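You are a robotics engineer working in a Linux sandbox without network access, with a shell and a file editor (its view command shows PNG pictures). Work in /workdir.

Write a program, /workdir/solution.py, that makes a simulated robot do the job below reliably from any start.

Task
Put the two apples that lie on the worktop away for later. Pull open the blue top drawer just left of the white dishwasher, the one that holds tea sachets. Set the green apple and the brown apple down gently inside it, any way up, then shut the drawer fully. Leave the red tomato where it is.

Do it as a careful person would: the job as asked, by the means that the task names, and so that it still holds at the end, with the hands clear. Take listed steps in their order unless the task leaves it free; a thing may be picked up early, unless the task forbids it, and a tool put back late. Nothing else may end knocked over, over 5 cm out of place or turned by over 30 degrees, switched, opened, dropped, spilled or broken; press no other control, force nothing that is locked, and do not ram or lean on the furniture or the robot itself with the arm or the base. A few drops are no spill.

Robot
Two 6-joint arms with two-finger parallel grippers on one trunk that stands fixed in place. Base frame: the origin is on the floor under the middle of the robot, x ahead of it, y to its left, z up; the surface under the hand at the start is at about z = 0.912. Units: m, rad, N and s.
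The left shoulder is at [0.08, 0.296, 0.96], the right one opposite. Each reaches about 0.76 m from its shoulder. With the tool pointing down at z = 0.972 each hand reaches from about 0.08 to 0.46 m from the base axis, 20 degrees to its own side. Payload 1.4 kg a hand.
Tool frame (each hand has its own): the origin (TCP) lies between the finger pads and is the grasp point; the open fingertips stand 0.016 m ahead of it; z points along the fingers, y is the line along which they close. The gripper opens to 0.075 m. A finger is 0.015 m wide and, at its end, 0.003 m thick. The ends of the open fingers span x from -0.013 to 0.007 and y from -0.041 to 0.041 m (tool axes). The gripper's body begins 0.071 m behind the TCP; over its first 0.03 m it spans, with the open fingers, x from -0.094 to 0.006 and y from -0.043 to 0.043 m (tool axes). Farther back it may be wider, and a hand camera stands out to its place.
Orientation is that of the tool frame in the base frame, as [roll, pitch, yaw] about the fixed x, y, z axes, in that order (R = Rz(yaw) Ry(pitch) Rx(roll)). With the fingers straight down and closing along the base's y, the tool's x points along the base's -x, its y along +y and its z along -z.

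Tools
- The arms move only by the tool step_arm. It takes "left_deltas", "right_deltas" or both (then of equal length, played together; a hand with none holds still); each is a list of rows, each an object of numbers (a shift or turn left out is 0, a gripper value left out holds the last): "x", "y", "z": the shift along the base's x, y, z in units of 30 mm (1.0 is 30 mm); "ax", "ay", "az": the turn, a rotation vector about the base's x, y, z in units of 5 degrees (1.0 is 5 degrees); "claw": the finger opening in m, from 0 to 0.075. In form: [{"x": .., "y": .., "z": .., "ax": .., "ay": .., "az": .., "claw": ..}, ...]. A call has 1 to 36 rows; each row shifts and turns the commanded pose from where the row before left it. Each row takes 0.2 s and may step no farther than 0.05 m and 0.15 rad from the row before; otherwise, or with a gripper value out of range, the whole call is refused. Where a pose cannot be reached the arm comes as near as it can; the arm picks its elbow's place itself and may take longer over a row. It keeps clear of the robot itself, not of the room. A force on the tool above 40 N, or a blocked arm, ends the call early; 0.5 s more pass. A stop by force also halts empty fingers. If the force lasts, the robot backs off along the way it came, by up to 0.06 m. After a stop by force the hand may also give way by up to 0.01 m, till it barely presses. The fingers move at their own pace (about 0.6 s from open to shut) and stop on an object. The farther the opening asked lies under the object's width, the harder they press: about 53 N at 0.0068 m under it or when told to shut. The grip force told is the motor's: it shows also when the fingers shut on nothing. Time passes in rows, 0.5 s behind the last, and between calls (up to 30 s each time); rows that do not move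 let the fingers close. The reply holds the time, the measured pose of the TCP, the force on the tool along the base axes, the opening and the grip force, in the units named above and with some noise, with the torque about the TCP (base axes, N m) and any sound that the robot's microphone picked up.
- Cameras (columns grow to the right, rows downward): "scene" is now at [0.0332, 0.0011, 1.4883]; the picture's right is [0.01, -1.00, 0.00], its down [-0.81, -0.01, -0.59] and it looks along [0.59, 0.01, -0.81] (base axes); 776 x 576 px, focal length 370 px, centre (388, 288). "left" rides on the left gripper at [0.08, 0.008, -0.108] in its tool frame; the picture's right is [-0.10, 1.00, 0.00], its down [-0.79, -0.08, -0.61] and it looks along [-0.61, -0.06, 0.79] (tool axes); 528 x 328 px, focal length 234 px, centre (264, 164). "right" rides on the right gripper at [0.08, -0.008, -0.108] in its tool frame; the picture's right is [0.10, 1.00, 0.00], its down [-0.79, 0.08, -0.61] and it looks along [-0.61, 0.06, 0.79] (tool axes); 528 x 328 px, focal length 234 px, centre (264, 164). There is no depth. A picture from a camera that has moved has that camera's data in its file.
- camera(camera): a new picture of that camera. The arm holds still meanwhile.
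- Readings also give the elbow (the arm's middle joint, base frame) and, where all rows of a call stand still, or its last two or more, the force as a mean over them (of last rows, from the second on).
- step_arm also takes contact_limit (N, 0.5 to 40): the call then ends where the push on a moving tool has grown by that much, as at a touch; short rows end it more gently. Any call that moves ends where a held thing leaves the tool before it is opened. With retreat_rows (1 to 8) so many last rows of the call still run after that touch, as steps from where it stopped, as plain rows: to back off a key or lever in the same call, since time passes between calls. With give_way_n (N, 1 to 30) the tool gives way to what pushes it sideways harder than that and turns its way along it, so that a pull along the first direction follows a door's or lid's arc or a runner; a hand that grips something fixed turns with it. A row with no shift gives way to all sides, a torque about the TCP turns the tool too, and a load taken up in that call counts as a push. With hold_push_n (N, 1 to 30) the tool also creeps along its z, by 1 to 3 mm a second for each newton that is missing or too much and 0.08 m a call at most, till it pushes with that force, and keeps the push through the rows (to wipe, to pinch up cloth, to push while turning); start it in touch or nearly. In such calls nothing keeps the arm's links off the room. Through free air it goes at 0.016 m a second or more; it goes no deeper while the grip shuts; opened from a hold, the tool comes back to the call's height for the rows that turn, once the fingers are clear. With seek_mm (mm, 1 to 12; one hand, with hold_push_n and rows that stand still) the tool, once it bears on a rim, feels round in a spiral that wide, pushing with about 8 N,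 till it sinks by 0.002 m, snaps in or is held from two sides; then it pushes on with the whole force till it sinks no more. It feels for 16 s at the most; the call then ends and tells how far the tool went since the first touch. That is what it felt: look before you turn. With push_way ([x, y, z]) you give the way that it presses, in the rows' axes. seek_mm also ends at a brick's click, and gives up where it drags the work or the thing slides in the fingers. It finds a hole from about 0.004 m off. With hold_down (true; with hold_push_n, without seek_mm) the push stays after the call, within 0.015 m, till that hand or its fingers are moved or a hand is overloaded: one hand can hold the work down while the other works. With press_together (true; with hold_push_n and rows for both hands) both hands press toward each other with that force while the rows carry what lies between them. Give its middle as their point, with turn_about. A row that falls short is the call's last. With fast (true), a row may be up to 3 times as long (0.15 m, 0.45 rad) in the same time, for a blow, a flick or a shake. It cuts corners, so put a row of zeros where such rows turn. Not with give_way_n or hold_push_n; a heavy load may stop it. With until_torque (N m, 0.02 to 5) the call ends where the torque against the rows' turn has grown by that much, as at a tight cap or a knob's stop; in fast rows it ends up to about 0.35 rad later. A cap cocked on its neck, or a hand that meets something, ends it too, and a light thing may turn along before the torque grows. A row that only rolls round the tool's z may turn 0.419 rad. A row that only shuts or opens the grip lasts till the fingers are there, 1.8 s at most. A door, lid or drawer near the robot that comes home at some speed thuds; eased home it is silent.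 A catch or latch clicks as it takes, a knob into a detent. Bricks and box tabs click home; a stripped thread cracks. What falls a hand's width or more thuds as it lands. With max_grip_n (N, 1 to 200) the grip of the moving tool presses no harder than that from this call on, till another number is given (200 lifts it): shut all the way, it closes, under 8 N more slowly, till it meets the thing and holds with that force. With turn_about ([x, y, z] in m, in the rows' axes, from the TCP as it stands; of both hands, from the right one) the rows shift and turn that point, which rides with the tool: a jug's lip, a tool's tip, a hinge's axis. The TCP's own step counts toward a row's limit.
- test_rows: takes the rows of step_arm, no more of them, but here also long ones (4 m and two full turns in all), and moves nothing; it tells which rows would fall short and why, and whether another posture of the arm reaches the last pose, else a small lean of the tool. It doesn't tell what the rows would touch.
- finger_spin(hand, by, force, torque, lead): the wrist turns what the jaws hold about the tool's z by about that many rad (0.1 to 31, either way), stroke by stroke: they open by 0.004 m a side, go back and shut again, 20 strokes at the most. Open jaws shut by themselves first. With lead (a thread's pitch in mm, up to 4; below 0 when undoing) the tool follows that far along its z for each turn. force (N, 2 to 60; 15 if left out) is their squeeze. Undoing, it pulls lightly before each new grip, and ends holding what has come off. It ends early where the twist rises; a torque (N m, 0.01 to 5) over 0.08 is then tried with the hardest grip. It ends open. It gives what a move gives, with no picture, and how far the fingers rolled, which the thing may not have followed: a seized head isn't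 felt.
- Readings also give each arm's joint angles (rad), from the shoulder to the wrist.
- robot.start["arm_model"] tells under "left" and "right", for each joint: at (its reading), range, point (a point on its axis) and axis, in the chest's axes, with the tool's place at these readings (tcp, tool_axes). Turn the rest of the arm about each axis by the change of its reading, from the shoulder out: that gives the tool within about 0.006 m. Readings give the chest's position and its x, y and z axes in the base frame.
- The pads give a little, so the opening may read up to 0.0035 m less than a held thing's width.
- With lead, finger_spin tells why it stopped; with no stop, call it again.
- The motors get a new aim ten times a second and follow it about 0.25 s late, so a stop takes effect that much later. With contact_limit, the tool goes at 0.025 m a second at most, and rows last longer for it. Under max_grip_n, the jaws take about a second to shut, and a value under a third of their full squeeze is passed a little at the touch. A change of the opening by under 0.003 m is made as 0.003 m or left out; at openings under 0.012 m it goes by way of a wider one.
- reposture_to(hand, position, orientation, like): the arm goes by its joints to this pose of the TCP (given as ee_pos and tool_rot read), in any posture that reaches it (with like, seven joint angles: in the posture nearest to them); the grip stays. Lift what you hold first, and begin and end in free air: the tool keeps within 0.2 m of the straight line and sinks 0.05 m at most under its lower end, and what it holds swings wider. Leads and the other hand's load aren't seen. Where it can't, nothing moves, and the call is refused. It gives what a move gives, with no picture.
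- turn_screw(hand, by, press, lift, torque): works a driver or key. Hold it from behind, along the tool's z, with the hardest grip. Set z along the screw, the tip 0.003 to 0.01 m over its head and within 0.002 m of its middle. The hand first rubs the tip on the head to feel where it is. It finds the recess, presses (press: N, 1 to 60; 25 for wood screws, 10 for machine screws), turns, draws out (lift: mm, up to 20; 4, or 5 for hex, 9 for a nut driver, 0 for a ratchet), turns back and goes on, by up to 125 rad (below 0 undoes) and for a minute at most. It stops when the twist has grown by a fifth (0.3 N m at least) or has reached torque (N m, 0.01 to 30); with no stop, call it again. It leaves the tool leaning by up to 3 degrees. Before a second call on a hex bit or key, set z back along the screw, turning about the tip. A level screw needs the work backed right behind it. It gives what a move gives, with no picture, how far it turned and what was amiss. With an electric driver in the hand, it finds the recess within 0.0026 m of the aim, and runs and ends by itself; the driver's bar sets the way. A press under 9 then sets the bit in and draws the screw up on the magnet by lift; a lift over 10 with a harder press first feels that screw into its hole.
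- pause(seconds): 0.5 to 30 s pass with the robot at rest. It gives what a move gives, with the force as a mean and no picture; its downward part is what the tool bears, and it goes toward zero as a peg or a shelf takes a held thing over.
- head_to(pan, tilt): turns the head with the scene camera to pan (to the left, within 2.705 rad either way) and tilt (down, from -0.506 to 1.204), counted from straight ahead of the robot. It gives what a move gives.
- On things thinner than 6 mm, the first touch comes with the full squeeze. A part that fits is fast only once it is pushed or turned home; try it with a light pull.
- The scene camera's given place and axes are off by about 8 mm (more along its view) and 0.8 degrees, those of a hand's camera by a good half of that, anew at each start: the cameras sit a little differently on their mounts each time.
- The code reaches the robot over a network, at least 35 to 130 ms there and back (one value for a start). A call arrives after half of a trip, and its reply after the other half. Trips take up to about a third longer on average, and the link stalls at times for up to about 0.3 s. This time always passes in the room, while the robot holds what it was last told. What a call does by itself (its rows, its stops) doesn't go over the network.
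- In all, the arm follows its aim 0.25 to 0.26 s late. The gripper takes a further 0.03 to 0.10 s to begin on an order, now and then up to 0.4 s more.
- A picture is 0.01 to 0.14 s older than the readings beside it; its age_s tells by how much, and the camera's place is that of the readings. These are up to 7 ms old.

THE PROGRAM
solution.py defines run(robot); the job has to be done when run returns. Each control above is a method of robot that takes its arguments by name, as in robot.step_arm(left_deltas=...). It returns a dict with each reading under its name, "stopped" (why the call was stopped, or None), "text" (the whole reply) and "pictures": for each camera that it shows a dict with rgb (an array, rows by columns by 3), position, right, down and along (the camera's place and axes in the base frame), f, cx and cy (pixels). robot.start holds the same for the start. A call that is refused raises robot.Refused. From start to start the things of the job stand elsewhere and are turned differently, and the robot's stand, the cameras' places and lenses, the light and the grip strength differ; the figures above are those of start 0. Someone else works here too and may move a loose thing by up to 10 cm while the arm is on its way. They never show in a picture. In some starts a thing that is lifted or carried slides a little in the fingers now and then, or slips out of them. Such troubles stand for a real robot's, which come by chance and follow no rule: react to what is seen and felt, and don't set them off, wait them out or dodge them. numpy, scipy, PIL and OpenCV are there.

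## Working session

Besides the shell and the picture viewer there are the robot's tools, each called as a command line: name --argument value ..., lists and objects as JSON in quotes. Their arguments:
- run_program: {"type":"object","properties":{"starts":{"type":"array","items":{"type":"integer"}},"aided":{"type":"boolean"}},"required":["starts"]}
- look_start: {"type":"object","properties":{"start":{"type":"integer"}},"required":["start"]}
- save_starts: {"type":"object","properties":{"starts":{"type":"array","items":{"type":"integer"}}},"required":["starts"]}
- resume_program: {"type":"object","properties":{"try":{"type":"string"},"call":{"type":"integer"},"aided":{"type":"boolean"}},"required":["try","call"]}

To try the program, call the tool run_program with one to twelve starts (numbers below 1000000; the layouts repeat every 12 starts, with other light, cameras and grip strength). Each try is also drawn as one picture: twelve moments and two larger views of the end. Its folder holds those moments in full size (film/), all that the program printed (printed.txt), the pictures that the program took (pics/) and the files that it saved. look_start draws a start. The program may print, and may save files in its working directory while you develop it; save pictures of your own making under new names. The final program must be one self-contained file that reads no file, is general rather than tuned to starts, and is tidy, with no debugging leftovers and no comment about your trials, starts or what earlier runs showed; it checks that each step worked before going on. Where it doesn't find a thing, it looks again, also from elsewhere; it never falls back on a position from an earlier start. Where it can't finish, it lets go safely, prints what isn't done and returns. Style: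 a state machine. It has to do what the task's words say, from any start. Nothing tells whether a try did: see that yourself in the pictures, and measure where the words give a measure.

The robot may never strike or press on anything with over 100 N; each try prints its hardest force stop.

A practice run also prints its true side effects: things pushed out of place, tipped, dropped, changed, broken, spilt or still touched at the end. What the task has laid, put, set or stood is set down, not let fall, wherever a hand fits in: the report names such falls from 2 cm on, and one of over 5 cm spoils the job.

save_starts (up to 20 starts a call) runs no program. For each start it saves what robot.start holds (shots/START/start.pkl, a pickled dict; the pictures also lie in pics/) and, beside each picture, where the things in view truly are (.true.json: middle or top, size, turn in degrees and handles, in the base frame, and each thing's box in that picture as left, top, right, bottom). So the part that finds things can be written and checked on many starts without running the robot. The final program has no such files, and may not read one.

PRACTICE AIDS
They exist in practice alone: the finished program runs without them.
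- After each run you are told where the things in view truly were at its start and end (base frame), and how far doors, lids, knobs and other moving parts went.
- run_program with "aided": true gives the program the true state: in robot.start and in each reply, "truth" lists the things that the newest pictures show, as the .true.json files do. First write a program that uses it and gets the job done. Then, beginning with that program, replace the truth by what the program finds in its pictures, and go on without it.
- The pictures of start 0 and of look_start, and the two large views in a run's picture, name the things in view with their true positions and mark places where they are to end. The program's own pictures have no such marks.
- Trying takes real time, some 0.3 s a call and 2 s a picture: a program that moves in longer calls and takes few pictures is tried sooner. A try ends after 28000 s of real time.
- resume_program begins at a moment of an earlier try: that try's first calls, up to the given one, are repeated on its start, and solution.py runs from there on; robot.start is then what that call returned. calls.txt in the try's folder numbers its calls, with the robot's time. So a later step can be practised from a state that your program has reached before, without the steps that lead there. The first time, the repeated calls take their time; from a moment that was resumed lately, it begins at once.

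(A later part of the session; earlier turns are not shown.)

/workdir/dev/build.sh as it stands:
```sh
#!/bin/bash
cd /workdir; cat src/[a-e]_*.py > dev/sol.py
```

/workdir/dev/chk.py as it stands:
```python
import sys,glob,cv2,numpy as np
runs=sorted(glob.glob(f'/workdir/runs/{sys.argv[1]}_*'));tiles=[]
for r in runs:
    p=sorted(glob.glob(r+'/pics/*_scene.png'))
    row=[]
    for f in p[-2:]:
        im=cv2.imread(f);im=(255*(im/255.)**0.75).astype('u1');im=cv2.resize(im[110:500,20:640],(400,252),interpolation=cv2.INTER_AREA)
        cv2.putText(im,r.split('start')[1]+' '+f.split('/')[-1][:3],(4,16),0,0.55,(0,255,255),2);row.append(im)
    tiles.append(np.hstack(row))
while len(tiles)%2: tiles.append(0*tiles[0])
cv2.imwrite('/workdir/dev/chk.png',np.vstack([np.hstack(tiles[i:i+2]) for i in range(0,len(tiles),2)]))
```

run_program --starts '[240000,252013,264026,276039,288052,300065,312078,324091,336104,348117,360130,372143]'

```text
start 240000: the program ran to its end; ended at 196 s after 135 calls; force stops 0; side effects: none; picture: runs/034_start240000/film.png
truly, at the start (base frame, m): toaster drawer middle [0.811, -0.109, 0.771], slid to 0.0 (shut 0.0, open 0.34); greening apple middle [0.568, -0.22, 0.94], turned -19.0 degrees; russet apple middle [0.509, -0.315, 0.94], turned 74.0 degrees; dishwasher start button middle [0.229, -0.413, 0.806], slid to -0.0 (shut 0.0, open 0.002); dishwasher cancel button middle [0.275, -0.367, 0.806], slid to -0.0 (shut 0.0, open 0.002); dishwasher quick button middle [0.332, -0.31, 0.806], slid to -0.0 (shut 0.0, open 0.002); dishwasher normal button middle [0.36, -0.282, 0.806], slid to -0.0 (shut 0.0, open 0.002); dishwasher heavy button middle [0.388, -0.254, 0.806], slid to -0.0 (shut 0.0, open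 0.002); plum tomato middle [0.626, -0.43, 0.932], turned -134.0 degrees
truly, at the end (base frame, m): toaster drawer middle [0.811, -0.109, 0.771], slid to 0.0001 (shut 0.0, open 0.34); dishwasher start button middle [0.229, -0.413, 0.806], slid to -0.0 (shut 0.0, open 0.002); dishwasher heavy button middle [0.388, -0.254, 0.806], slid to -0.0 (shut 0.0, open 0.002); dishwasher cancel button middle [0.275, -0.367, 0.806], slid to -0.0 (shut 0.0, open 0.002); dishwasher quick button middle [0.332, -0.31, 0.806], slid to -0.0 (shut 0.0, open 0.002)
truly, parts that move: toaster drawer slides from 0 (shut) to 340 (open) mm: 0 at the start, 0 to 277.6 on the way, 0.1 at the end; dishwasher start button slides from 0 (shut) to 2 (open) mm: -0 at the start, -0 to -0 on the way, -0 at the end; dishwasher cancel button slides from 0 (shut) to 2 (open) mm: -0 at the start, -0 to -0 on the way, -0 at the end; dishwasher quick button slides from 0 (shut) to 2 (open) mm: -0 at the start, -0 to -0 on the way, -0 at the end; dishwasher normal button slides from 0 (shut) to 2 (open) mm: -0 at the start, -0 to -0 on the way, -0 at the end; dishwasher heavy button slides from 0 (shut) to 2 (open) mm: -0 at the start, -0 to -0 on the way, -0 at the end; disposer switch turns from -24 (shut) to 24 (open) degrees: -24 at the start, -24 to -24 on the way, -24 at the end; small pull-out board slides from 0 (shut) to 300 (open) mm: 0 at the start, 0 to 0 on the way, 0 at the end
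done: both apples are in the shut drawer

start 252013: the program ran to its end; ended at 272 s after 181 calls; force stops 0; side effects: none; picture: runs/034_start252013/film.png
truly, at the start (base frame, m): toaster drawer middle [0.776, -0.145, 0.771], slid to 0.0 (shut 0.0, open 0.34); greening apple middle [0.457, -0.482, 0.94], turned -49.0 degrees; russet apple middle [0.294, -0.554, 0.94], turned 50.0 degrees; dishwasher cancel button middle [0.24, -0.402, 0.806], slid to -0.0 (shut 0.0, open 0.002); dishwasher start button middle [0.194, -0.448, 0.806], slid to -0.0 (shut 0.0, open 0.002); dishwasher quick button middle [0.296, -0.346, 0.806], slid to -0.0 (shut 0.0, open 0.002); plum tomato middle [0.408, -0.648, 0.932], turned -134.0 degrees; dishwasher normal button middle [0.325, -0.317, 0.806], slid to -0.0 (shut 0.0, open 0.002); dishwasher heavy button middle [0.353, -0.289, 0.806], slid to -0.0 (shut 0.0, open 0.002); disposer switch middle [0.038, -0.626, 0.791], turned to -24.0 degrees (shut -24.0, open 24.0)
truly, at the end (base frame, m): toaster drawer middle [0.776, -0.145, 0.771], slid to -0.0 (shut 0.0, open 0.34); dishwasher heavy button middle [0.353, -0.289, 0.806], slid to -0.0 (shut 0.0, open 0.002); dishwasher cancel button middle [0.24, -0.402, 0.806], slid to -0.0 (shut 0.0, open 0.002)
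truly, parts that move: toaster drawer slides from 0 (shut) to 340 (open) mm: 0 at the start, 0 to 275.9 on the way, -0 at the end; dishwasher cancel button slides from 0 (shut) to 2 (open) mm: -0 at the start, -0 to -0 on the way, -0 at the end; dishwasher start button slides from 0 (shut) to 2 (open) mm: -0 at the start, -0 to -0 on the way, -0 at the end; dishwasher quick button slides from 0 (shut) to 2 (open) mm: -0 at the start, -0 to -0 on the way, -0 at the end; dishwasher normal button slides from 0 (shut) to 2 (open) mm: -0 at the start, -0 to -0 on the way, -0 at the end; dishwasher heavy button slides from 0 (shut) to 2 (open) mm: -0 at the start, -0 to -0 on the way, -0 at the end; disposer switch turns from -24 (shut) to 24 (open) degrees: -24 at the start, -24 to -24 on the way, -24 at the end; small pull-out board slides from 0 (shut) to 300 (open) mm: 0 at the start, 0 to 0 on the way, 0 at the end
pick: the green apple has been moved
pick: the right arm was stopped: stopped in row 3 (right hand): the held thing left the tool; the commanded pose is now the measured one
carry: the right arm was stopped: stopped in row 1 (right hand): the held thing left the tool; the commanded pose is now the measured one
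done: both apples are in the shut drawer

start 264026: the program ran to its end; ended at 303 s after 208 calls; force stops 0; side effects: none; picture: runs/034_start264026/film.png
truly, at the start (base frame, m): toaster drawer middle [0.882, -0.109, 0.771], slid to 0.0 (shut 0.0, open 0.34); greening apple middle [0.622, -0.177, 0.94], turned 105.0 degrees; russet apple middle [0.573, -0.319, 0.94], turned 90.0 degrees; dishwasher cancel button middle [0.346, -0.367, 0.806], slid to -0.0 (shut 0.0, open 0.002); dishwasher quick button middle [0.402, -0.31, 0.806], slid to -0.0 (shut 0.0, open 0.002); dishwasher start button middle [0.3, -0.413, 0.806], slid to -0.0 (shut 0.0, open 0.002); dishwasher normal button middle [0.431, -0.282, 0.806], slid to -0.0 (shut 0.0, open 0.002); dishwasher heavy button middle [0.459, -0.254, 0.806], slid to -0.0 (shut 0.0, open 0.002); dishwasher door middle [0.425, -0.326, 0.508], turned to 0.0 degrees (shut 0.0, open 88.0); plum tomato middle [0.677, -0.45, 0.932], turned -134.0 degrees; pull-out pantry middle [0.591, 0.597, 0.806], slid to 0.0 (shut 0.0, open 0.5)
truly, at the end (base frame, m): toaster drawer middle [0.882, -0.109, 0.771], slid to 0.0001 (shut 0.0, open 0.34); greening apple middle [0.906, -0.04, 0.781], turned 178.0 degrees; russet apple middle [0.802, -0.05, 0.781], turned 76.0 degrees; dishwasher start button middle [0.3, -0.413, 0.806], slid to -0.0 (shut 0.0, open 0.002); dishwasher cancel button middle [0.346, -0.367, 0.806], slid to -0.0 (shut 0.0, open 0.002); dishwasher heavy button middle [0.459, -0.254, 0.806], slid to -0.0 (shut 0.0, open 0.002); tea sachet middle [0.752, -0.08, 0.749], turned -132.0 degrees; dishwasher quick button middle [0.402, -0.31, 0.806], slid to -0.0 (shut 0.0,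 open 0.002); dishwasher normal button middle [0.431, -0.282, 0.806], slid to -0.0 (shut 0.0, open 0.002); tea sachet middle [0.804, -0.03, 0.749], turned -135.0 degrees
truly, parts that move: toaster drawer slides from 0 (shut) to 340 (open) mm: 0 at the start, 0 to 277.4 on the way, 0.1 at the end; dishwasher cancel button slides from 0 (shut) to 2 (open) mm: -0 at the start, -0 to -0 on the way, -0 at the end; dishwasher quick button slides from 0 (shut) to 2 (open) mm: -0 at the start, -0 to -0 on the way, -0 at the end; dishwasher start button slides from 0 (shut) to 2 (open) mm: -0 at the start, -0 to -0 on the way, -0 at the end; dishwasher normal button slides from 0 (shut) to 2 (open) mm: -0 at the start, -0 to -0 on the way, -0 at the end; dishwasher heavy button slides from 0 (shut) to 2 (open) mm: -0 at the start, -0 to -0 on the way, -0 at the end; dishwasher door turns from 0 (shut) to 88 (open) degrees: 0 at the start, 0 to 0 on the way, 0 at the end; pull-out pantry slides from 0 (shut) to 500 (open) mm: 0 at the start, 0 to 0 on the way, 0 at the end
pick: there is no longer room for that grip on the green apple
pick: there is no longer room for that grip on the green apple
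pick: there is no longer room for that grip on the green apple
done: both apples are in the shut drawer

start 276039: the program ran to its end; ended at 193 s after 125 calls; force stops 0; side effects: none; picture: runs/034_start276039/film.png
truly, at the start (base frame, m): toaster drawer middle [0.776, -0.145, 0.771], slid to 0.0 (shut 0.0, open 0.34); greening apple middle [0.441, -0.28, 0.94], turned -117.0 degrees; russet apple middle [0.429, -0.411, 0.94], turned 81.0 degrees; dishwasher start button middle [0.194, -0.448, 0.806], slid to -0.0 (shut 0.0, open 0.002); dishwasher cancel button middle [0.24, -0.402, 0.806], slid to -0.0 (shut 0.0, open 0.002); dishwasher quick button middle [0.296, -0.346, 0.806], slid to -0.0 (shut 0.0, open 0.002); dishwasher normal button middle [0.325, -0.317, 0.806], slid to -0.0 (shut 0.0, open 0.002); dishwasher heavy button middle [0.353, -0.289, 0.806], slid to -0.0 (shut 0.0, open 0.002); disposer switch middle [0.038, -0.626, 0.791], turned to -24.0 degrees (shut -24.0, open 24.0); plum tomato middle [0.577, -0.55, 0.932], turned -134.0 degrees
truly, at the end (base frame, m): toaster drawer middle [0.776, -0.144, 0.771], slid to 0.0002 (shut 0.0, open 0.34)
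truly, parts that move: toaster drawer slides from 0 (shut) to 340 (open) mm: 0 at the start, 0 to 277.3 on the way, 0.2 at the end; dishwasher start button slides from 0 (shut) to 2 (open) mm: -0 at the start, -0 to -0 on the way, -0 at the end; dishwasher cancel button slides from 0 (shut) to 2 (open) mm: -0 at the start, -0 to -0 on the way, -0 at the end; dishwasher quick button slides from 0 (shut) to 2 (open) mm: -0 at the start, -0 to -0 on the way, -0 at the end; dishwasher normal button slides from 0 (shut) to 2 (open) mm: -0 at the start, -0 to -0 on the way, -0 at the end; dishwasher heavy button slides from 0 (shut) to 2 (open) mm: -0 at the start, -0 to -0 on the way, -0 at the end; disposer switch turns from -24 (shut) to 24 (open) degrees: -24 at the start, -24 to -24 on the way, -24 at the end; small pull-out board slides from 0 (shut) to 300 (open) mm: 0 at the start, 0 to 0 on the way, 0 at the end
done: both apples are in the shut drawer

start 288052: the program ran to its end; ended at 235 s after 163 calls; force stops 0; side effects: none; picture: runs/034_start288052/film.png
truly, at the start (base frame, m): toaster drawer middle [0.811, -0.109, 0.771], slid to 0.0 (shut 0.0, open 0.34); greening apple middle [0.421, -0.318, 0.94], turned 143.0 degrees; russet apple middle [0.297, -0.461, 0.94], turned 59.0 degrees; dishwasher start button middle [0.229, -0.413, 0.806], slid to -0.0 (shut 0.0, open 0.002); dishwasher cancel button middle [0.275, -0.367, 0.806], slid to -0.0 (shut 0.0, open 0.002); plum tomato middle [0.473, -0.583, 0.932], turned -134.0 degrees; dishwasher quick button middle [0.332, -0.31, 0.806], slid to -0.0 (shut 0.0, open 0.002); dishwasher normal button middle [0.36, -0.282, 0.806], slid to -0.0 (shut 0.0, open 0.002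); dishwasher heavy button middle [0.388, -0.254, 0.806], slid to -0.0 (shut 0.0, open 0.002)
truly, at the end (base frame, m): toaster drawer middle [0.811, -0.109, 0.771], slid to -0.0 (shut 0.0, open 0.34); greening apple middle [0.835, -0.098, 0.779], turned -179.0 degrees; plum tomato middle [0.473, -0.583, 0.932], turned -134.0 degrees; dishwasher heavy button middle [0.388, -0.254, 0.806], slid to -0.0 (shut 0.0, open 0.002); dishwasher start button middle [0.229, -0.413, 0.806], slid to -0.0 (shut 0.0, open 0.002); dishwasher cancel button middle [0.275, -0.367, 0.806], slid to -0.0 (shut 0.0, open 0.002); dishwasher normal button middle [0.36, -0.282, 0.806], slid to -0.0 (shut 0.0, open 0.002)
truly, parts that move: toaster drawer slides from 0 (shut) to 340 (open) mm: 0 at the start, 0 to 278.9 on the way, -0 at the end; dishwasher start button slides from 0 (shut) to 2 (open) mm: -0 at the start, -0 to -0 on the way, -0 at the end; dishwasher cancel button slides from 0 (shut) to 2 (open) mm: -0 at the start, -0 to -0 on the way, -0 at the end; dishwasher quick button slides from 0 (shut) to 2 (open) mm: -0 at the start, -0 to -0 on the way, -0 at the end; dishwasher normal button slides from 0 (shut) to 2 (open) mm: -0 at the start, -0 to -0 on the way, -0 at the end; dishwasher heavy button slides from 0 (shut) to 2 (open) mm: -0 at the start, -0 to -0 on the way, -0 at the end; disposer switch turns from -24 (shut) to 24 (open) degrees: -24 at the start, -24 to -24 on the way, -24 at the end; small pull-out board slides from 0 (shut) to 300 (open) mm: 0 at the start, 0 to 0 on the way, 0 at the end
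carry: the left arm was stopped: stopped in row 9 (left hand): the held thing left the tool; the commanded pose is now the measured one
done: both apples are in the shut drawer

start 300065: the program ran to its end; ended at 223 s after 164 calls; force stops 0; side effects: none; picture: runs/034_start300065/film.png
truly, at the start (base frame, m): toaster drawer middle [0.601, 0.496, 0.771], slid to 0.0 (shut 0.0, open 0.34); greening apple middle [0.503, 0.087, 0.94], turned 172.0 degrees; russet apple middle [0.571, -0.092, 0.94], turned -89.0 degrees; dishwasher start button middle [0.404, -0.13, 0.806], slid to -0.0 (shut 0.0, open 0.002); dishwasher cancel button middle [0.404, -0.065, 0.806], slid to -0.0 (shut 0.0, open 0.002); dishwasher quick button middle [0.404, 0.015, 0.806], slid to -0.0 (shut 0.0, open 0.002); pull-out pantry middle [-0.105, 0.79, 0.806], slid to 0.0 (shut 0.0, open 0.5); dishwasher normal button middle [0.404, 0.055, 0.806], slid to -0.0 (shut 0.0, open 0.002); dishwasher heavy button middle [0.404, 0.095, 0.806], slid to -0.0 (shut 0.0, open 0.002); microwave door middle [0.556, 0.753, 1.054], turned to 0.0 degrees (shut 0.0, open 95.0)
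truly, at the end (base frame, m): toaster drawer middle [0.601, 0.496, 0.771], slid to -0.0 (shut 0.0, open 0.34); greening apple middle [0.53, 0.528, 0.779], turned -118.0 degrees; russet apple middle [0.545, 0.435, 0.779], turned 4.0 degrees; microwave door middle [0.556, 0.753, 1.054], turned to 0.0 degrees (shut 0.0, open 95.0); microwave one key middle [0.65, 0.584, 1.053], slid to -0.0 (shut 0.0, open 0.002); microwave four key middle [0.65, 0.584, 1.03], slid to -0.0 (shut 0.0, open 0.002); microwave drink key middle [0.65, 0.584, 1.075], slid to -0.0 (shut 0.0, open 0.002); microwave seven key middle [0.65, 0.584, 1.008], slid to -0.0 (shut 0.0, open 0.002); microwave popcorn key middle [0.65, 0.584, 1.098], slid to -0.0 (shut 0.0, open 0.002); microwave stop key middle [0.65, 0.584, 0.963], slid to -0.0 (shut 0.0, open 0.002); microwave two key middle [0.662, 0.566, 1.053], slid to -0.0 (shut 0.0, open 0.002); microwave five key middle [0.662, 0.566, 1.03], slid to -0.0 (shut 0.0, open 0.002); microwave soup key middle [0.662, 0.566, 1.075], slid to -0.0 (shut 0.0, open 0.002); microwave eight key middle [0.662, 0.566, 1.008], slid to -0.0 (shut 0.0, open 0.002); microwave potato key middle [0.662, 0.566, 1.098], slid to -0.0 (shut 0.0, open 0.002); microwave zero key middle [0.662, 0.566, 0.985], slid to -0.0 (shut 0.0, open 0.002)
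truly, parts that move: toaster drawer slides from 0 (shut) to 340 (open) mm: 0 at the start, 0 to 226.3 on the way, -0 at the end; dishwasher start button slides from 0 (shut) to 2 (open) mm: -0 at the start, -0 to -0 on the way, -0 at the end; dishwasher cancel button slides from 0 (shut) to 2 (open) mm: -0 at the start, -0 to -0 on the way, -0 at the end; dishwasher quick button slides from 0 (shut) to 2 (open) mm: -0 at the start, -0 to -0 on the way, -0 at the end; pull-out pantry slides from 0 (shut) to 500 (open) mm: 0 at the start, 0 to 0 on the way, 0 at the end; dishwasher normal button slides from 0 (shut) to 2 (open) mm: -0 at the start, -0 to -0 on the way, -0 at the end; dishwasher heavy button slides from 0 (shut) to 2 (open) mm: -0 at the start, -0 to -0 on the way, -0 at the end; microwave door turns from 0 (shut) to 95 (open) degrees: 0 at the start, 0 to 0 on the way, 0 at the end
pick: the right arm was stopped: stopped in row 2 (right hand): the held thing left the tool; the commanded pose is now the measured one
done: both apples are in the shut drawer

start 312078: the program ran to its end; ended at 200 s after 129 calls; force stops 0; side effects: none; picture: runs/034_start312078/film.png
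truly, at the start (base frame, m): toaster drawer middle [0.847, -0.145, 0.771], slid to 0.0 (shut 0.0, open 0.34); greening apple middle [0.404, -0.402, 0.94], turned 61.0 degrees; dishwasher quick button middle [0.367, -0.346, 0.806], slid to -0.0 (shut 0.0, open 0.002); dishwasher normal button middle [0.395, -0.317, 0.806], slid to -0.0 (shut 0.0, open 0.002); dishwasher cancel button middle [0.31, -0.402, 0.806], slid to -0.0 (shut 0.0, open 0.002); dishwasher heavy button middle [0.424, -0.289, 0.806], slid to -0.0 (shut 0.0, open 0.002); dishwasher start button middle [0.264, -0.448, 0.806], slid to -0.0 (shut 0.0, open 0.002); pull-out pantry middle [0.555, 0.562, 0.806], slid to -0.0 (shut 0.0, open 0.5); dishwasher door middle [0.39, -0.362, 0.508], turned to 0.0 degrees (shut 0.0, open 88.0); disposer switch middle [0.109, -0.626, 0.791], turned to -24.0 degrees (shut -24.0, open 24.0); plum tomato middle [0.472, -0.655, 0.932], turned -134.0 degrees
truly, at the end (base frame, m): toaster drawer middle [0.846, -0.144, 0.771], slid to 0.0003 (shut 0.0, open 0.34); plum tomato middle [0.472, -0.655, 0.932], turned -134.0 degrees; dishwasher heavy button middle [0.424, -0.289, 0.806], slid to -0.0 (shut 0.0, open 0.002); dishwasher normal button middle [0.395, -0.317, 0.806], slid to -0.0 (shut 0.0, open 0.002); dishwasher start button middle [0.264, -0.448, 0.806], slid to -0.0 (shut 0.0, open 0.002); dishwasher cancel button middle [0.31, -0.402, 0.806], slid to -0.0 (shut 0.0, open 0.002); dishwasher quick button middle [0.367, -0.346, 0.806], slid to -0.0 (shut 0.0, open 0.002)
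truly, parts that move: toaster drawer slides from 0 (shut) to 340 (open) mm: 0 at the start, 0 to 279.2 on the way, 0.3 at the end; dishwasher quick button slides from 0 (shut) to 2 (open) mm: -0 at the start, -0 to -0 on the way, -0 at the end; dishwasher normal button slides from 0 (shut) to 2 (open) mm: -0 at the start, -0 to -0 on the way, -0 at the end; dishwasher cancel button slides from 0 (shut) to 2 (open) mm: -0 at the start, -0 to -0 on the way, -0 at the end; dishwasher heavy button slides from 0 (shut) to 2 (open) mm: -0 at the start, -0 to -0 on the way, -0 at the end; dishwasher start button slides from 0 (shut) to 2 (open) mm: -0 at the start, -0 to -0 on the way, -0 at the end; pull-out pantry slides from 0 (shut) to 500 (open) mm: -0 at the start, -0 to -0 on the way, -0 at the end; dishwasher door turns from 0 (shut) to 88 (open) degrees: 0 at the start, 0 to 0 on the way, 0 at the end
done: both apples are in the shut drawer

start 324091: the program ran to its end; ended at 184 s after 132 calls; force stops 1, the hardest at 40 N; side effects: none; picture: runs/034_start324091/film.png
truly, at the start (base frame, m): toaster drawer middle [0.811, -0.109, 0.771], slid to 0.0 (shut 0.0, open 0.34); greening apple middle [0.589, -0.235, 0.94], turned 106.0 degrees; russet apple middle [0.414, -0.491, 0.94], turned -72.0 degrees; dishwasher start button middle [0.229, -0.413, 0.806], slid to -0.0 (shut 0.0, open 0.002); dishwasher cancel button middle [0.275, -0.367, 0.806], slid to -0.0 (shut 0.0, open 0.002); dishwasher quick button middle [0.332, -0.31, 0.806], slid to -0.0 (shut 0.0, open 0.002); dishwasher normal button middle [0.36, -0.282, 0.806], slid to -0.0 (shut 0.0, open 0.002); dishwasher heavy button middle [0.388, -0.254, 0.806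], slid to -0.0 (shut 0.0, open 0.002); plum tomato middle [0.619, -0.521, 0.932], turned -134.0 degrees
truly, at the end (base frame, m): toaster drawer middle [0.811, -0.109, 0.771], slid to 0.0001 (shut 0.0, open 0.34); dishwasher start button middle [0.229, -0.413, 0.806], slid to -0.0 (shut 0.0, open 0.002); dishwasher heavy button middle [0.388, -0.254, 0.806], slid to -0.0 (shut 0.0, open 0.002); dishwasher cancel button middle [0.275, -0.367, 0.806], slid to -0.0 (shut 0.0, open 0.002); plum tomato middle [0.619, -0.521, 0.932], turned -134.0 degrees
truly, parts that move: toaster drawer slides from 0 (shut) to 340 (open) mm: 0 at the start, 0 to 279.8 on the way, 0.1 at the end; dishwasher start button slides from 0 (shut) to 2 (open) mm: -0 at the start, -0 to -0 on the way, -0 at the end; dishwasher cancel button slides from 0 (shut) to 2 (open) mm: -0 at the start, -0 to -0 on the way, -0 at the end; dishwasher quick button slides from 0 (shut) to 2 (open) mm: -0 at the start, -0 to -0 on the way, -0 at the end; dishwasher normal button slides from 0 (shut) to 2 (open) mm: -0 at the start, -0 to -0 on the way, -0 at the end; dishwasher heavy button slides from 0 (shut) to 2 (open) mm: -0 at the start, -0 to -0 on the way, -0 at the end; disposer switch turns from -24 (shut) to 24 (open) degrees: -24 at the start, -24 to -24 on the way, -24 at the end; small pull-out board slides from 0 (shut) to 300 (open) mm: 0 at the start, 0 to 0 on the way, 0 at the end
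done: both apples are in the shut drawer

start 336104: the program ran to its end; ended at 194 s after 128 calls; force stops 0; side effects: none; picture: runs/034_start336104/film.png
truly, at the start (base frame, m): toaster drawer middle [0.811, -0.109, 0.771], slid to 0.0 (shut 0.0, open 0.34); greening apple middle [0.573, -0.354, 0.94], turned 96.0 degrees; russet apple middle [0.28, -0.498, 0.94], turned 48.0 degrees; dishwasher start button middle [0.229, -0.413, 0.806], slid to -0.0 (shut 0.0, open 0.002); dishwasher cancel button middle [0.275, -0.367, 0.806], slid to -0.0 (shut 0.0, open 0.002); plum tomato middle [0.474, -0.582, 0.932], turned -134.0 degrees; dishwasher quick button middle [0.332, -0.31, 0.806], slid to -0.0 (shut 0.0, open 0.002); dishwasher normal button middle [0.36, -0.282, 0.806], slid to -0.0 (shut 0.0, open 0.002); dishwasher heavy button middle [0.388, -0.254, 0.806], slid to -0.0 (shut 0.0, open 0.002)
truly, at the end (base frame, m): toaster drawer middle [0.811, -0.109, 0.771], slid to 0.0 (shut 0.0, open 0.34); plum tomato middle [0.474, -0.582, 0.932], turned -134.0 degrees; dishwasher start button middle [0.229, -0.413, 0.806], slid to -0.0 (shut 0.0, open 0.002); dishwasher heavy button middle [0.388, -0.254, 0.806], slid to -0.0 (shut 0.0, open 0.002); dishwasher cancel button middle [0.275, -0.367, 0.806], slid to -0.0 (shut 0.0, open 0.002)
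truly, parts that move: toaster drawer slides from 0 (shut) to 340 (open) mm: 0 at the start, 0 to 280 on the way, 0 at the end; dishwasher start button slides from 0 (shut) to 2 (open) mm: -0 at the start, -0 to -0 on the way, -0 at the end; dishwasher cancel button slides from 0 (shut) to 2 (open) mm: -0 at the start, -0 to -0 on the way, -0 at the end; dishwasher quick button slides from 0 (shut) to 2 (open) mm: -0 at the start, -0 to -0 on the way, -0 at the end; dishwasher normal button slides from 0 (shut) to 2 (open) mm: -0 at the start, -0 to -0 on the way, -0 at the end; dishwasher heavy button slides from 0 (shut) to 2 (open) mm: -0 at the start, -0 to -0 on the way, -0 at the end; disposer switch turns from -24 (shut) to 24 (open) degrees: -24 at the start, -24 to -24 on the way, -24 at the end; small pull-out board slides from 0 (shut) to 300 (open) mm: 0 at the start, 0 to 0 on the way, 0 at the end
done: both apples are in the shut drawer

start 348117: the program ran to its end; ended at 185 s after 128 calls; force stops 0; side effects: none; picture: runs/034_start348117/film.png
truly, at the start (base frame, m): toaster drawer middle [0.811, -0.109, 0.771], slid to 0.0 (shut 0.0, open 0.34); greening apple middle [0.603, -0.23, 0.94], turned 130.0 degrees; russet apple middle [0.406, -0.439, 0.94], turned 7.0 degrees; dishwasher start button middle [0.229, -0.413, 0.806], slid to -0.0 (shut 0.0, open 0.002); dishwasher cancel button middle [0.275, -0.367, 0.806], slid to -0.0 (shut 0.0, open 0.002); dishwasher quick button middle [0.332, -0.31, 0.806], slid to -0.0 (shut 0.0, open 0.002); dishwasher normal button middle [0.36, -0.282, 0.806], slid to -0.0 (shut 0.0, open 0.002); dishwasher heavy button middle [0.388, -0.254, 0.806], slid to -0.0 (shut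 0.0, open 0.002); plum tomato middle [0.61, -0.512, 0.932], turned -134.0 degrees
truly, at the end (base frame, m): toaster drawer middle [0.811, -0.109, 0.771], slid to 0.0 (shut 0.0, open 0.34); dishwasher start button middle [0.229, -0.413, 0.806], slid to -0.0 (shut 0.0, open 0.002); dishwasher cancel button middle [0.275, -0.367, 0.806], slid to -0.0 (shut 0.0, open 0.002); dishwasher heavy button middle [0.388, -0.254, 0.806], slid to -0.0 (shut 0.0, open 0.002); dishwasher quick button middle [0.332, -0.31, 0.806], slid to -0.0 (shut 0.0, open 0.002); dishwasher normal button middle [0.36, -0.282, 0.806], slid to -0.0 (shut 0.0, open 0.002)
truly, parts that move: toaster drawer slides from 0 (shut) to 340 (open) mm: 0 at the start, 0 to 277.9 on the way, 0 at the end; dishwasher start button slides from 0 (shut) to 2 (open) mm: -0 at the start, -0 to -0 on the way, -0 at the end; dishwasher cancel button slides from 0 (shut) to 2 (open) mm: -0 at the start, -0 to -0 on the way, -0 at the end; dishwasher quick button slides from 0 (shut) to 2 (open) mm: -0 at the start, -0 to -0 on the way, -0 at the end; dishwasher normal button slides from 0 (shut) to 2 (open) mm: -0 at the start, -0 to -0 on the way, -0 at the end; dishwasher heavy button slides from 0 (shut) to 2 (open) mm: -0 at the start, -0 to -0 on the way, -0 at the end; disposer switch turns from -24 (shut) to 24 (open) degrees: -24 at the start, -24 to -24 on the way, -24 at the end; small pull-out board slides from 0 (shut) to 300 (open) mm: 0 at the start, 0 to 0 on the way, 0 at the end
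done: both apples are in the shut drawer

start 360130: the program ran to its end; ended at 207 s after 150 calls; force stops 0; side effects: none; picture: runs/034_start360130/film.png
truly, at the start (base frame, m): toaster drawer middle [0.601, 0.496, 0.771], slid to 0.0 (shut 0.0, open 0.34); greening apple middle [0.495, 0.224, 0.94], turned 105.0 degrees; russet apple middle [0.602, 0.026, 0.94], turned 14.0 degrees; disposer switch middle [0.42, -0.366, 0.791], turned to -24.0 degrees (shut -24.0, open 24.0); dishwasher start button middle [0.404, -0.13, 0.806], slid to -0.0 (shut 0.0, open 0.002); dishwasher cancel button middle [0.404, -0.065, 0.806], slid to -0.0 (shut 0.0, open 0.002); dishwasher quick button middle [0.404, 0.015, 0.806], slid to -0.0 (shut 0.0, open 0.002); pull-out pantry middle [-0.105, 0.79, 0.806], slid to 0.0 (shut 0.0, open 0.5); dishwasher normal button middle [0.404, 0.055, 0.806], slid to -0.0 (shut 0.0, open 0.002); dishwasher heavy button middle [0.404, 0.095, 0.806], slid to -0.0 (shut 0.0, open 0.002); microwave door middle [0.556, 0.753, 1.054], turned to 0.0 degrees (shut 0.0, open 95.0)
truly, at the end (base frame, m): toaster drawer middle [0.601, 0.496, 0.771], slid to -0.0 (shut 0.0, open 0.34); greening apple middle [0.496, 0.535, 0.779], turned -148.0 degrees; russet apple middle [0.561, 0.447, 0.779], turned 114.0 degrees; microwave door middle [0.556, 0.753, 1.054], turned to 0.0 degrees (shut 0.0, open 95.0); disposer switch middle [0.42, -0.366, 0.791], turned to -24.0 degrees (shut -24.0, open 24.0); dishwasher start button middle [0.404, -0.13, 0.806], slid to -0.0 (shut 0.0, open 0.002); tea sachet middle [0.487, 0.569, 0.749], turned -89.0 degrees; dishwasher cancel button middle [0.404, -0.065, 0.806],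 slid to -0.0 (shut 0.0, open 0.002); microwave one key middle [0.65, 0.584, 1.053], slid to -0.0 (shut 0.0, open 0.002); microwave drink key middle [0.65, 0.584, 1.075], slid to -0.0 (shut 0.0, open 0.002); microwave popcorn key middle [0.65, 0.584, 1.098], slid to -0.0 (shut 0.0, open 0.002); microwave stop key middle [0.65, 0.584, 0.963], slid to -0.0 (shut 0.0, open 0.002); microwave soup key middle [0.662, 0.566, 1.075], slid to -0.0 (shut 0.0, open 0.002); microwave potato key middle [0.662, 0.566, 1.098], slid to -0.0 (shut 0.0, open 0.002); tea sachet middle [0.489, 0.497, 0.749], turned -90.0 degrees; microwave reheat key middle [0.673, 0.548, 1.075], slid to -0.0 (shut 0.0, open 0.002)
truly, parts that move: toaster drawer slides from 0 (shut) to 340 (open) mm: 0 at the start, 0 to 232.3 on the way, -0 at the end; disposer switch turns from -24 (shut) to 24 (open) degrees: -24 at the start, -24 to -24 on the way, -24 at the end; dishwasher start button slides from 0 (shut) to 2 (open) mm: -0 at the start, -0 to -0 on the way, -0 at the end; dishwasher cancel button slides from 0 (shut) to 2 (open) mm: -0 at the start, -0 to -0 on the way, -0 at the end; dishwasher quick button slides from 0 (shut) to 2 (open) mm: -0 at the start, -0 to -0 on the way, -0 at the end; pull-out pantry slides from 0 (shut) to 500 (open) mm: 0 at the start, 0 to 0 on the way, 0 at the end; dishwasher normal button slides from 0 (shut) to 2 (open) mm: -0 at the start, -0 to -0 on the way, -0 at the end; dishwasher heavy button slides from 0 (shut) to 2 (open) mm: -0 at the start, -0 to -0 on the way, -0 at the end
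done: both apples are in the shut drawer

start 372143: the program ran to its end; ended at 190 s after 128 calls; force stops 0; side effects: none; picture: runs/034_start372143/film.png
truly, at the start (base frame, m): toaster drawer middle [0.811, -0.109, 0.771], slid to 0.0 (shut 0.0, open 0.34); greening apple middle [0.668, -0.339, 0.94], turned 9.0 degrees; russet apple middle [0.535, -0.446, 0.94], turned 45.0 degrees; dishwasher start button middle [0.229, -0.413, 0.806], slid to -0.0 (shut 0.0, open 0.002); dishwasher cancel button middle [0.275, -0.367, 0.806], slid to -0.0 (shut 0.0, open 0.002); dishwasher quick button middle [0.332, -0.31, 0.806], slid to -0.0 (shut 0.0, open 0.002); dishwasher normal button middle [0.36, -0.282, 0.806], slid to -0.0 (shut 0.0, open 0.002); dishwasher heavy button middle [0.388, -0.254, 0.806], slid to -0.0 (shut 0.0, open 0.002); plum tomato middle [0.599, -0.501, 0.932], turned -134.0 degrees
truly, at the end (base frame, m): toaster drawer middle [0.811, -0.109, 0.771], slid to 0.0001 (shut 0.0, open 0.34); dishwasher start button middle [0.229, -0.413, 0.806], slid to -0.0 (shut 0.0, open 0.002); plum tomato middle [0.599, -0.501, 0.932], turned -134.0 degrees; dishwasher cancel button middle [0.275, -0.367, 0.806], slid to -0.0 (shut 0.0, open 0.002); dishwasher heavy button middle [0.388, -0.254, 0.806], slid to -0.0 (shut 0.0, open 0.002); dishwasher quick button middle [0.332, -0.31, 0.806], slid to -0.0 (shut 0.0, open 0.002); dishwasher normal button middle [0.36, -0.282, 0.806], slid to -0.0 (shut 0.0, open 0.002)
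truly, parts that move: toaster drawer slides from 0 (shut) to 340 (open) mm: 0 at the start, 0 to 277 on the way, 0.1 at the end; dishwasher start button slides from 0 (shut) to 2 (open) mm: -0 at the start, -0 to -0 on the way, -0 at the end; dishwasher cancel button slides from 0 (shut) to 2 (open) mm: -0 at the start, -0 to -0 on the way, -0 at the end; dishwasher quick button slides from 0 (shut) to 2 (open) mm: -0 at the start, -0 to -0 on the way, -0 at the end; dishwasher normal button slides from 0 (shut) to 2 (open) mm: -0 at the start, -0 to -0 on the way, -0 at the end; dishwasher heavy button slides from 0 (shut) to 2 (open) mm: -0 at the start, -0 to -0 on the way, -0 at the end; disposer switch turns from -24 (shut) to 24 (open) degrees: -24 at the start, -24 to -24 on the way, -24 at the end; small pull-out board slides from 0 (shut) to 300 (open) mm: 0 at the start, 0 to 0 on the way, 0 at the end
done: both apples are in the shut drawer
```

```bash
cd /workdir && python3 dev/chk.py 034 && cat dev/forces.py; grep -n -i "stop" runs/034_start324091/calls.txt | head; head -5 runs/034_start324091/calls.txt | cut -c1-300; cmp solution.py runs/034_start324091/solution.py && echo same
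```

```text
import re,glob,sys,numpy as np
rows=[]
for f in sorted(glob.glob(f'/workdir/runs/{sys.argv[1]}_*/log.txt')):
    for L in open(f):
        m=re.match(r'(\d+) (\S+) t\d+ ([lr]) .* F \[(.*?)\]',L)
        if m:
            F=np.array(m[4].split(),float);rows.append((np.linalg.norm(F),f.split('/')[-2],m[2],L.strip()[:150]))
by={}
for r in rows: by.setdefault(r[2],[]).append(r)
for k,v in by.items():
    v.sort(reverse=True)
    if v[0][0]>float(sys.argv[2]):
        print(k,len(v),[round(x[0]) for x in v[:8]])
        print('     ',v[0][1],v[0][3])
1 2.4 s head_to
2 2.5 s camera
3 3.9 s head_to
4 4.0 s camera
5 5.5 s head_to
same
```

View /workdir/dev/chk.png

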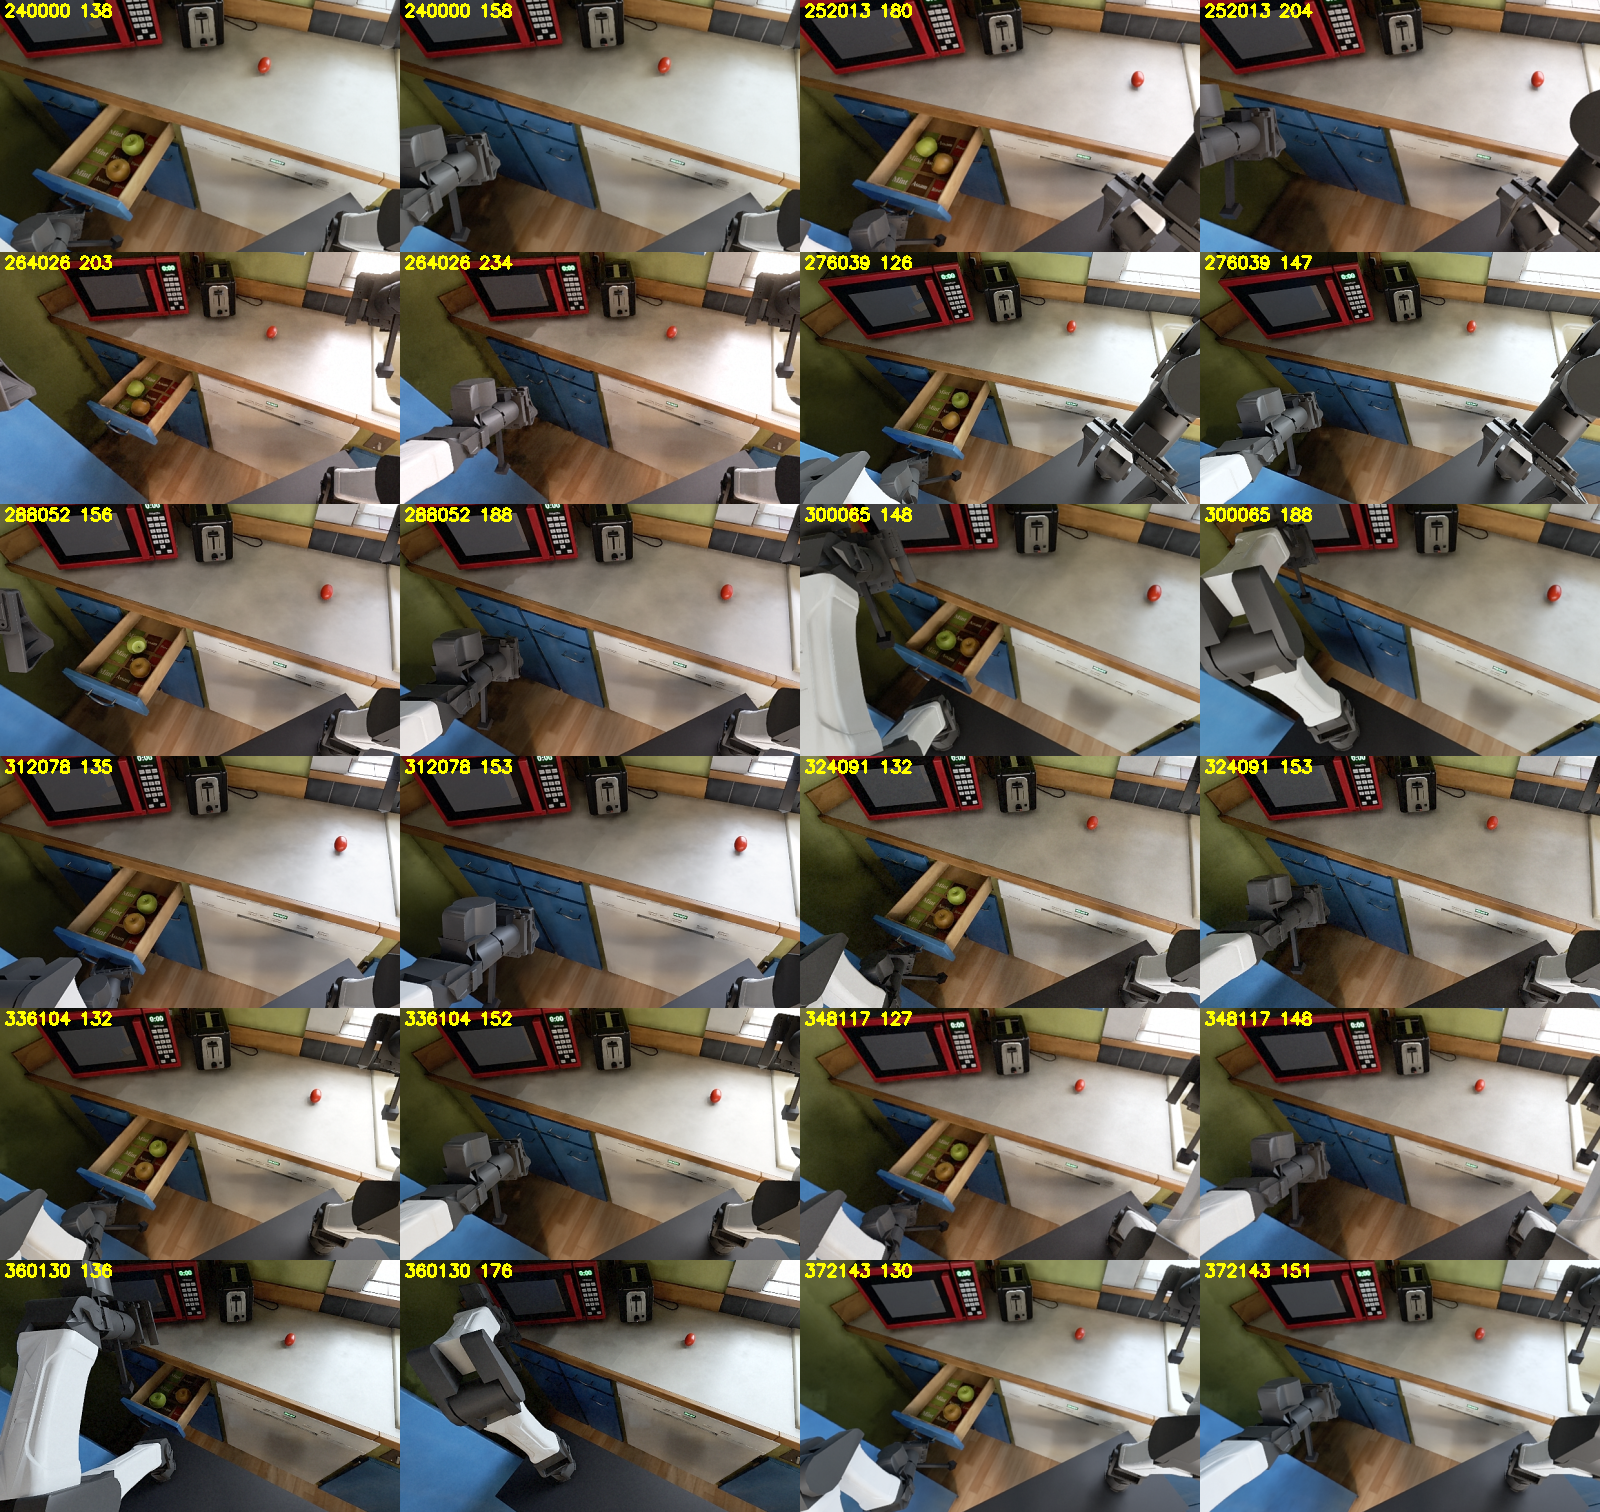

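View /workdir/runs/034_start288052/film.png

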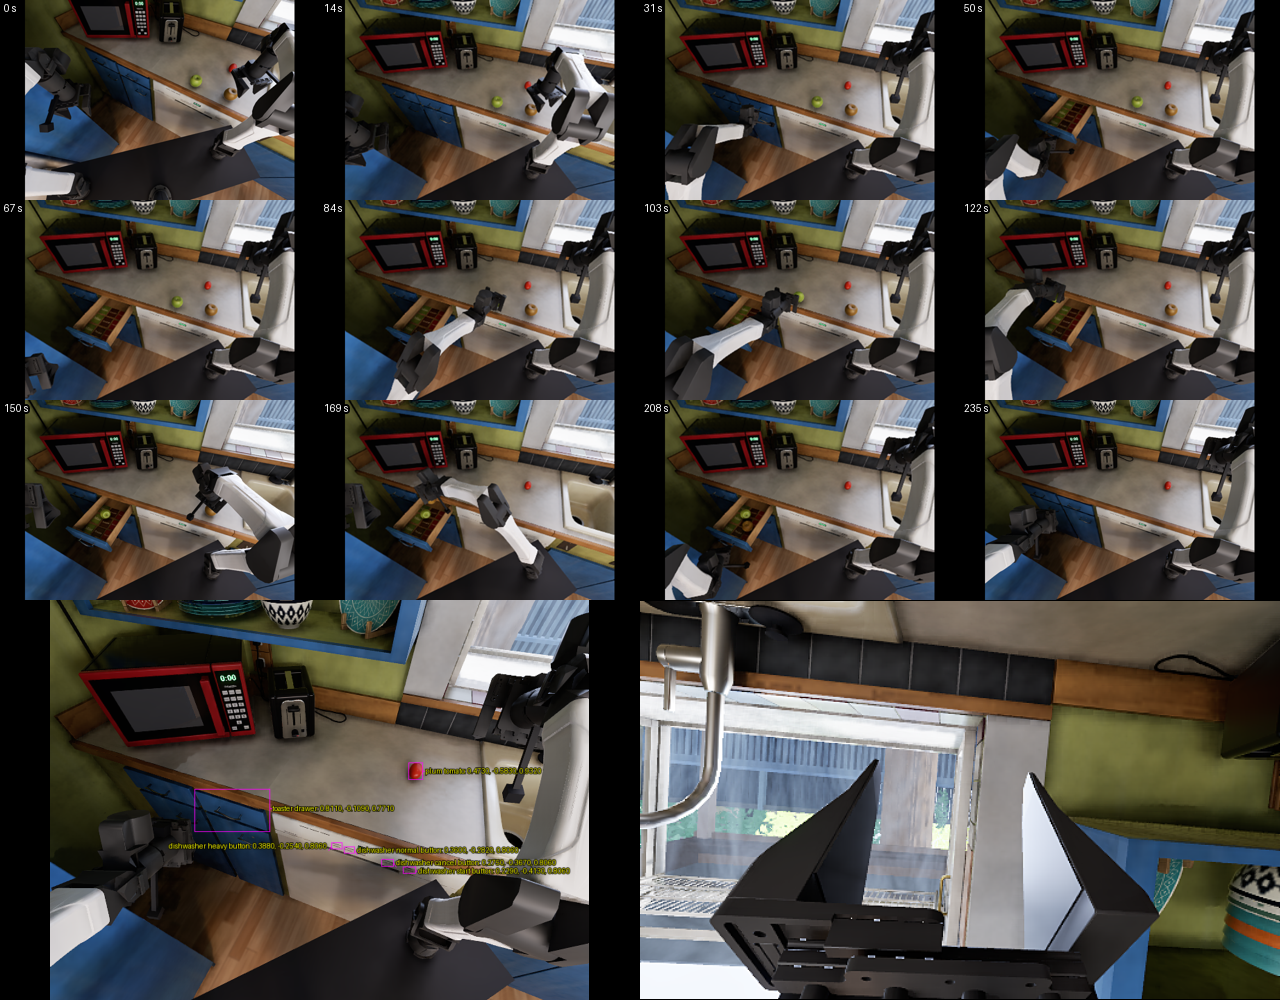

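```bash
cd /workdir && cat runs/034_start324091/calls.txt | tr '\n' ';' | cut -c1-3500; echo; cat dev/mk.sh; ls runs/034_start324091/pics | tr '\n' ' ' | cut -c1-1500; for s in 288052 252013 300065; do echo; ls runs/034_start$s/pics/*_scene.png | xargs -n1 basename | tr '\n' ' '; done
```

```text
1 2.4 s head_to;2 2.5 s camera;3 3.9 s head_to;4 4.0 s camera;5 5.5 s head_to;6 5.7 s camera;7 14.0 s head_to;8 15.9 s step_arm;9 19.0 s step_arm;10 19.0 s camera;11 20.7 s step_arm;12 24.2 s step_arm;13 24.9 s step_arm;14 25.0 s camera;15 30.2 s step_arm;16 30.9 s step_arm;17 33.6 s step_arm;18 34.4 s step_arm;19 34.4 s camera;20 36.4 s step_arm;21 37.1 s step_arm;22 37.9 s step_arm;23 38.7 s step_arm;24 40.0 s step_arm;25 40.8 s step_arm;26 41.5 s step_arm;27 42.3 s step_arm;28 43.1 s step_arm;29 44.1 s step_arm;30 45.7 s step_arm;31 47.2 s step_arm;32 48.8 s step_arm;33 50.3 s step_arm;34 51.7 s step_arm;35 51.7 s camera;36 52.6 s step_arm;37 53.3 s step_arm;38 54.1 s step_arm;39 54.9 s step_arm;40 55.6 s step_arm;41 56.4 s step_arm;42 56.5 s camera;43 60.7 s step_arm;44 64.1 s step_arm;45 64.9 s step_arm;46 65.0 s camera;47 65.4 s camera;48 67.6 s step_arm;49 67.7 s camera;50 69.2 s step_arm;51 69.9 s step_arm;52 70.7 s step_arm;53 70.7 s camera;54 72.6 s step_arm;55 73.3 s step_arm;56 74.5 s step_arm;57 75.8 s step_arm;58 76.8 s step_arm;59 76.8 s camera;60 77.4 s camera;61 84.4 s step_arm;62 85.1 s step_arm;63 85.2 s camera;64 88.5 s step_arm;65 89.3 s step_arm;66 90.5 s step_arm;67 91.2 s step_arm;68 92.0 s step_arm;69 92.8 s step_arm;70 93.5 s step_arm;71 94.3 s step_arm;72 95.0 s step_arm;73 95.8 s step_arm;74 97.2 s step_arm;75 98.1 s step_arm;76 100.2 s step_arm;77 102.1 s step_arm;78 109.1 s step_arm;79 109.2 s camera;80 114.1 s step_arm;81 116.3 s step_arm;82 117.0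 s step_arm;83 117.1 s camera;84 117.5 s camera;85 119.3 s step_arm;86 119.4 s camera;87 120.9 s step_arm;88 121.7 s step_arm;89 121.7 s camera;90 123.4 s step_arm;91 124.6 s step_arm;92 125.9 s step_arm;93 127.0 s step_arm;94 127.0 s camera;95 127.6 s camera;96 137.7 s step_arm;97 138.7 s step_arm;98 139.4 s step_arm;99 139.5 s camera;100 142.9 s step_arm;101 144.1 s step_arm;102 144.8 s step_arm;103 145.6 s step_arm;104 146.3 s step_arm;105 147.1 s step_arm;106 147.9 s step_arm;107 148.6 s step_arm;108 149.6 s step_arm;109 150.5 s step_arm;110 152.3 s step_arm;111 154.3 s step_arm;112 161.1 s step_arm;113 161.2 s camera;114 163.3 s step_arm;115 164.8 s step_arm;116 166.4 s step_arm;117 168.0 s step_arm;118 169.0 s step_arm;119 170.2 s step_arm;120 171.2 s step_arm;121 171.9 s step_arm;122 172.7 s step_arm;123 173.4 s step_arm;124 174.2 s step_arm;125 174.9 s step_arm;126 175.7 s step_arm;127 176.5 s step_arm;128 177.3 s step_arm;129 178.1 s step_arm;130 179.9 s step_arm;131 183.6 s step_arm;132 183.7 s camera;

#!/bin/bash
cd /workdir; dev/build.sh; cat dev/sol.py dev/hooks.py > solution.py; python3 -m py_compile solution.py
000_left.json 000_left.png 000_right.json 000_right.png 000_scene.json 000_scene.png 002_scene.json 002_scene.png 004_scene.json 004_scene.png 006_scene.json 006_scene.png 011_scene.json 011_scene.png 016_left.json 016_left.png 022_left.json 022_left.png 041_scene.json 041_scene.png 048_scene.json 048_scene.png 053_scene.json 053_scene.png 054_right.json 054_right.png 056_right.json 056_right.png 061_right.json 061_right.png 068_right.json 068_right.png 069_scene.json 069_scene.png 073_right.json 073_right.png 093_scene.json 093_scene.png 098_scene.json 098_scene.png 099_right.json 099_right.png 101_right.json 101_right.png 104_right.json 104_right.png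 110_right.json 110_right.png 111_scene.json 111_scene.png 116_right.json 116_right.png 132_scene.json 132_scene.png 153_scene.json 153_scene.png 

000_scene.png 002_scene.png 004_scene.png 006_scene.png 012_scene.png 038_scene.png 045_scene.png 055_scene.png 071_scene.png 077_scene.png 082_scene.png 095_scene.png 116_scene.png 120_scene.png 132_scene.png 156_scene.png 188_scene.png 
000_scene.png 002_scene.png 004_scene.png 006_scene.png 012_scene.png 044_scene.png 051_scene.png 056_scene.png 061_scene.png 066_scene.png 083_scene.png 088_scene.png 101_scene.png 120_scene.png 125_scene.png 138_scene.png 143_scene.png 147_scene.png 159_scene.png 180_scene.png 204_scene.png 
000_scene.png 002_scene.png 004_scene.png 006_scene.png 012_scene.png 037_scene.png 044_scene.png 053_scene.png 066_scene.png 088_scene.png 093_scene.png 108_scene.png 113_scene.png 126_scene.png 148_scene.png 188_scene.png 
```

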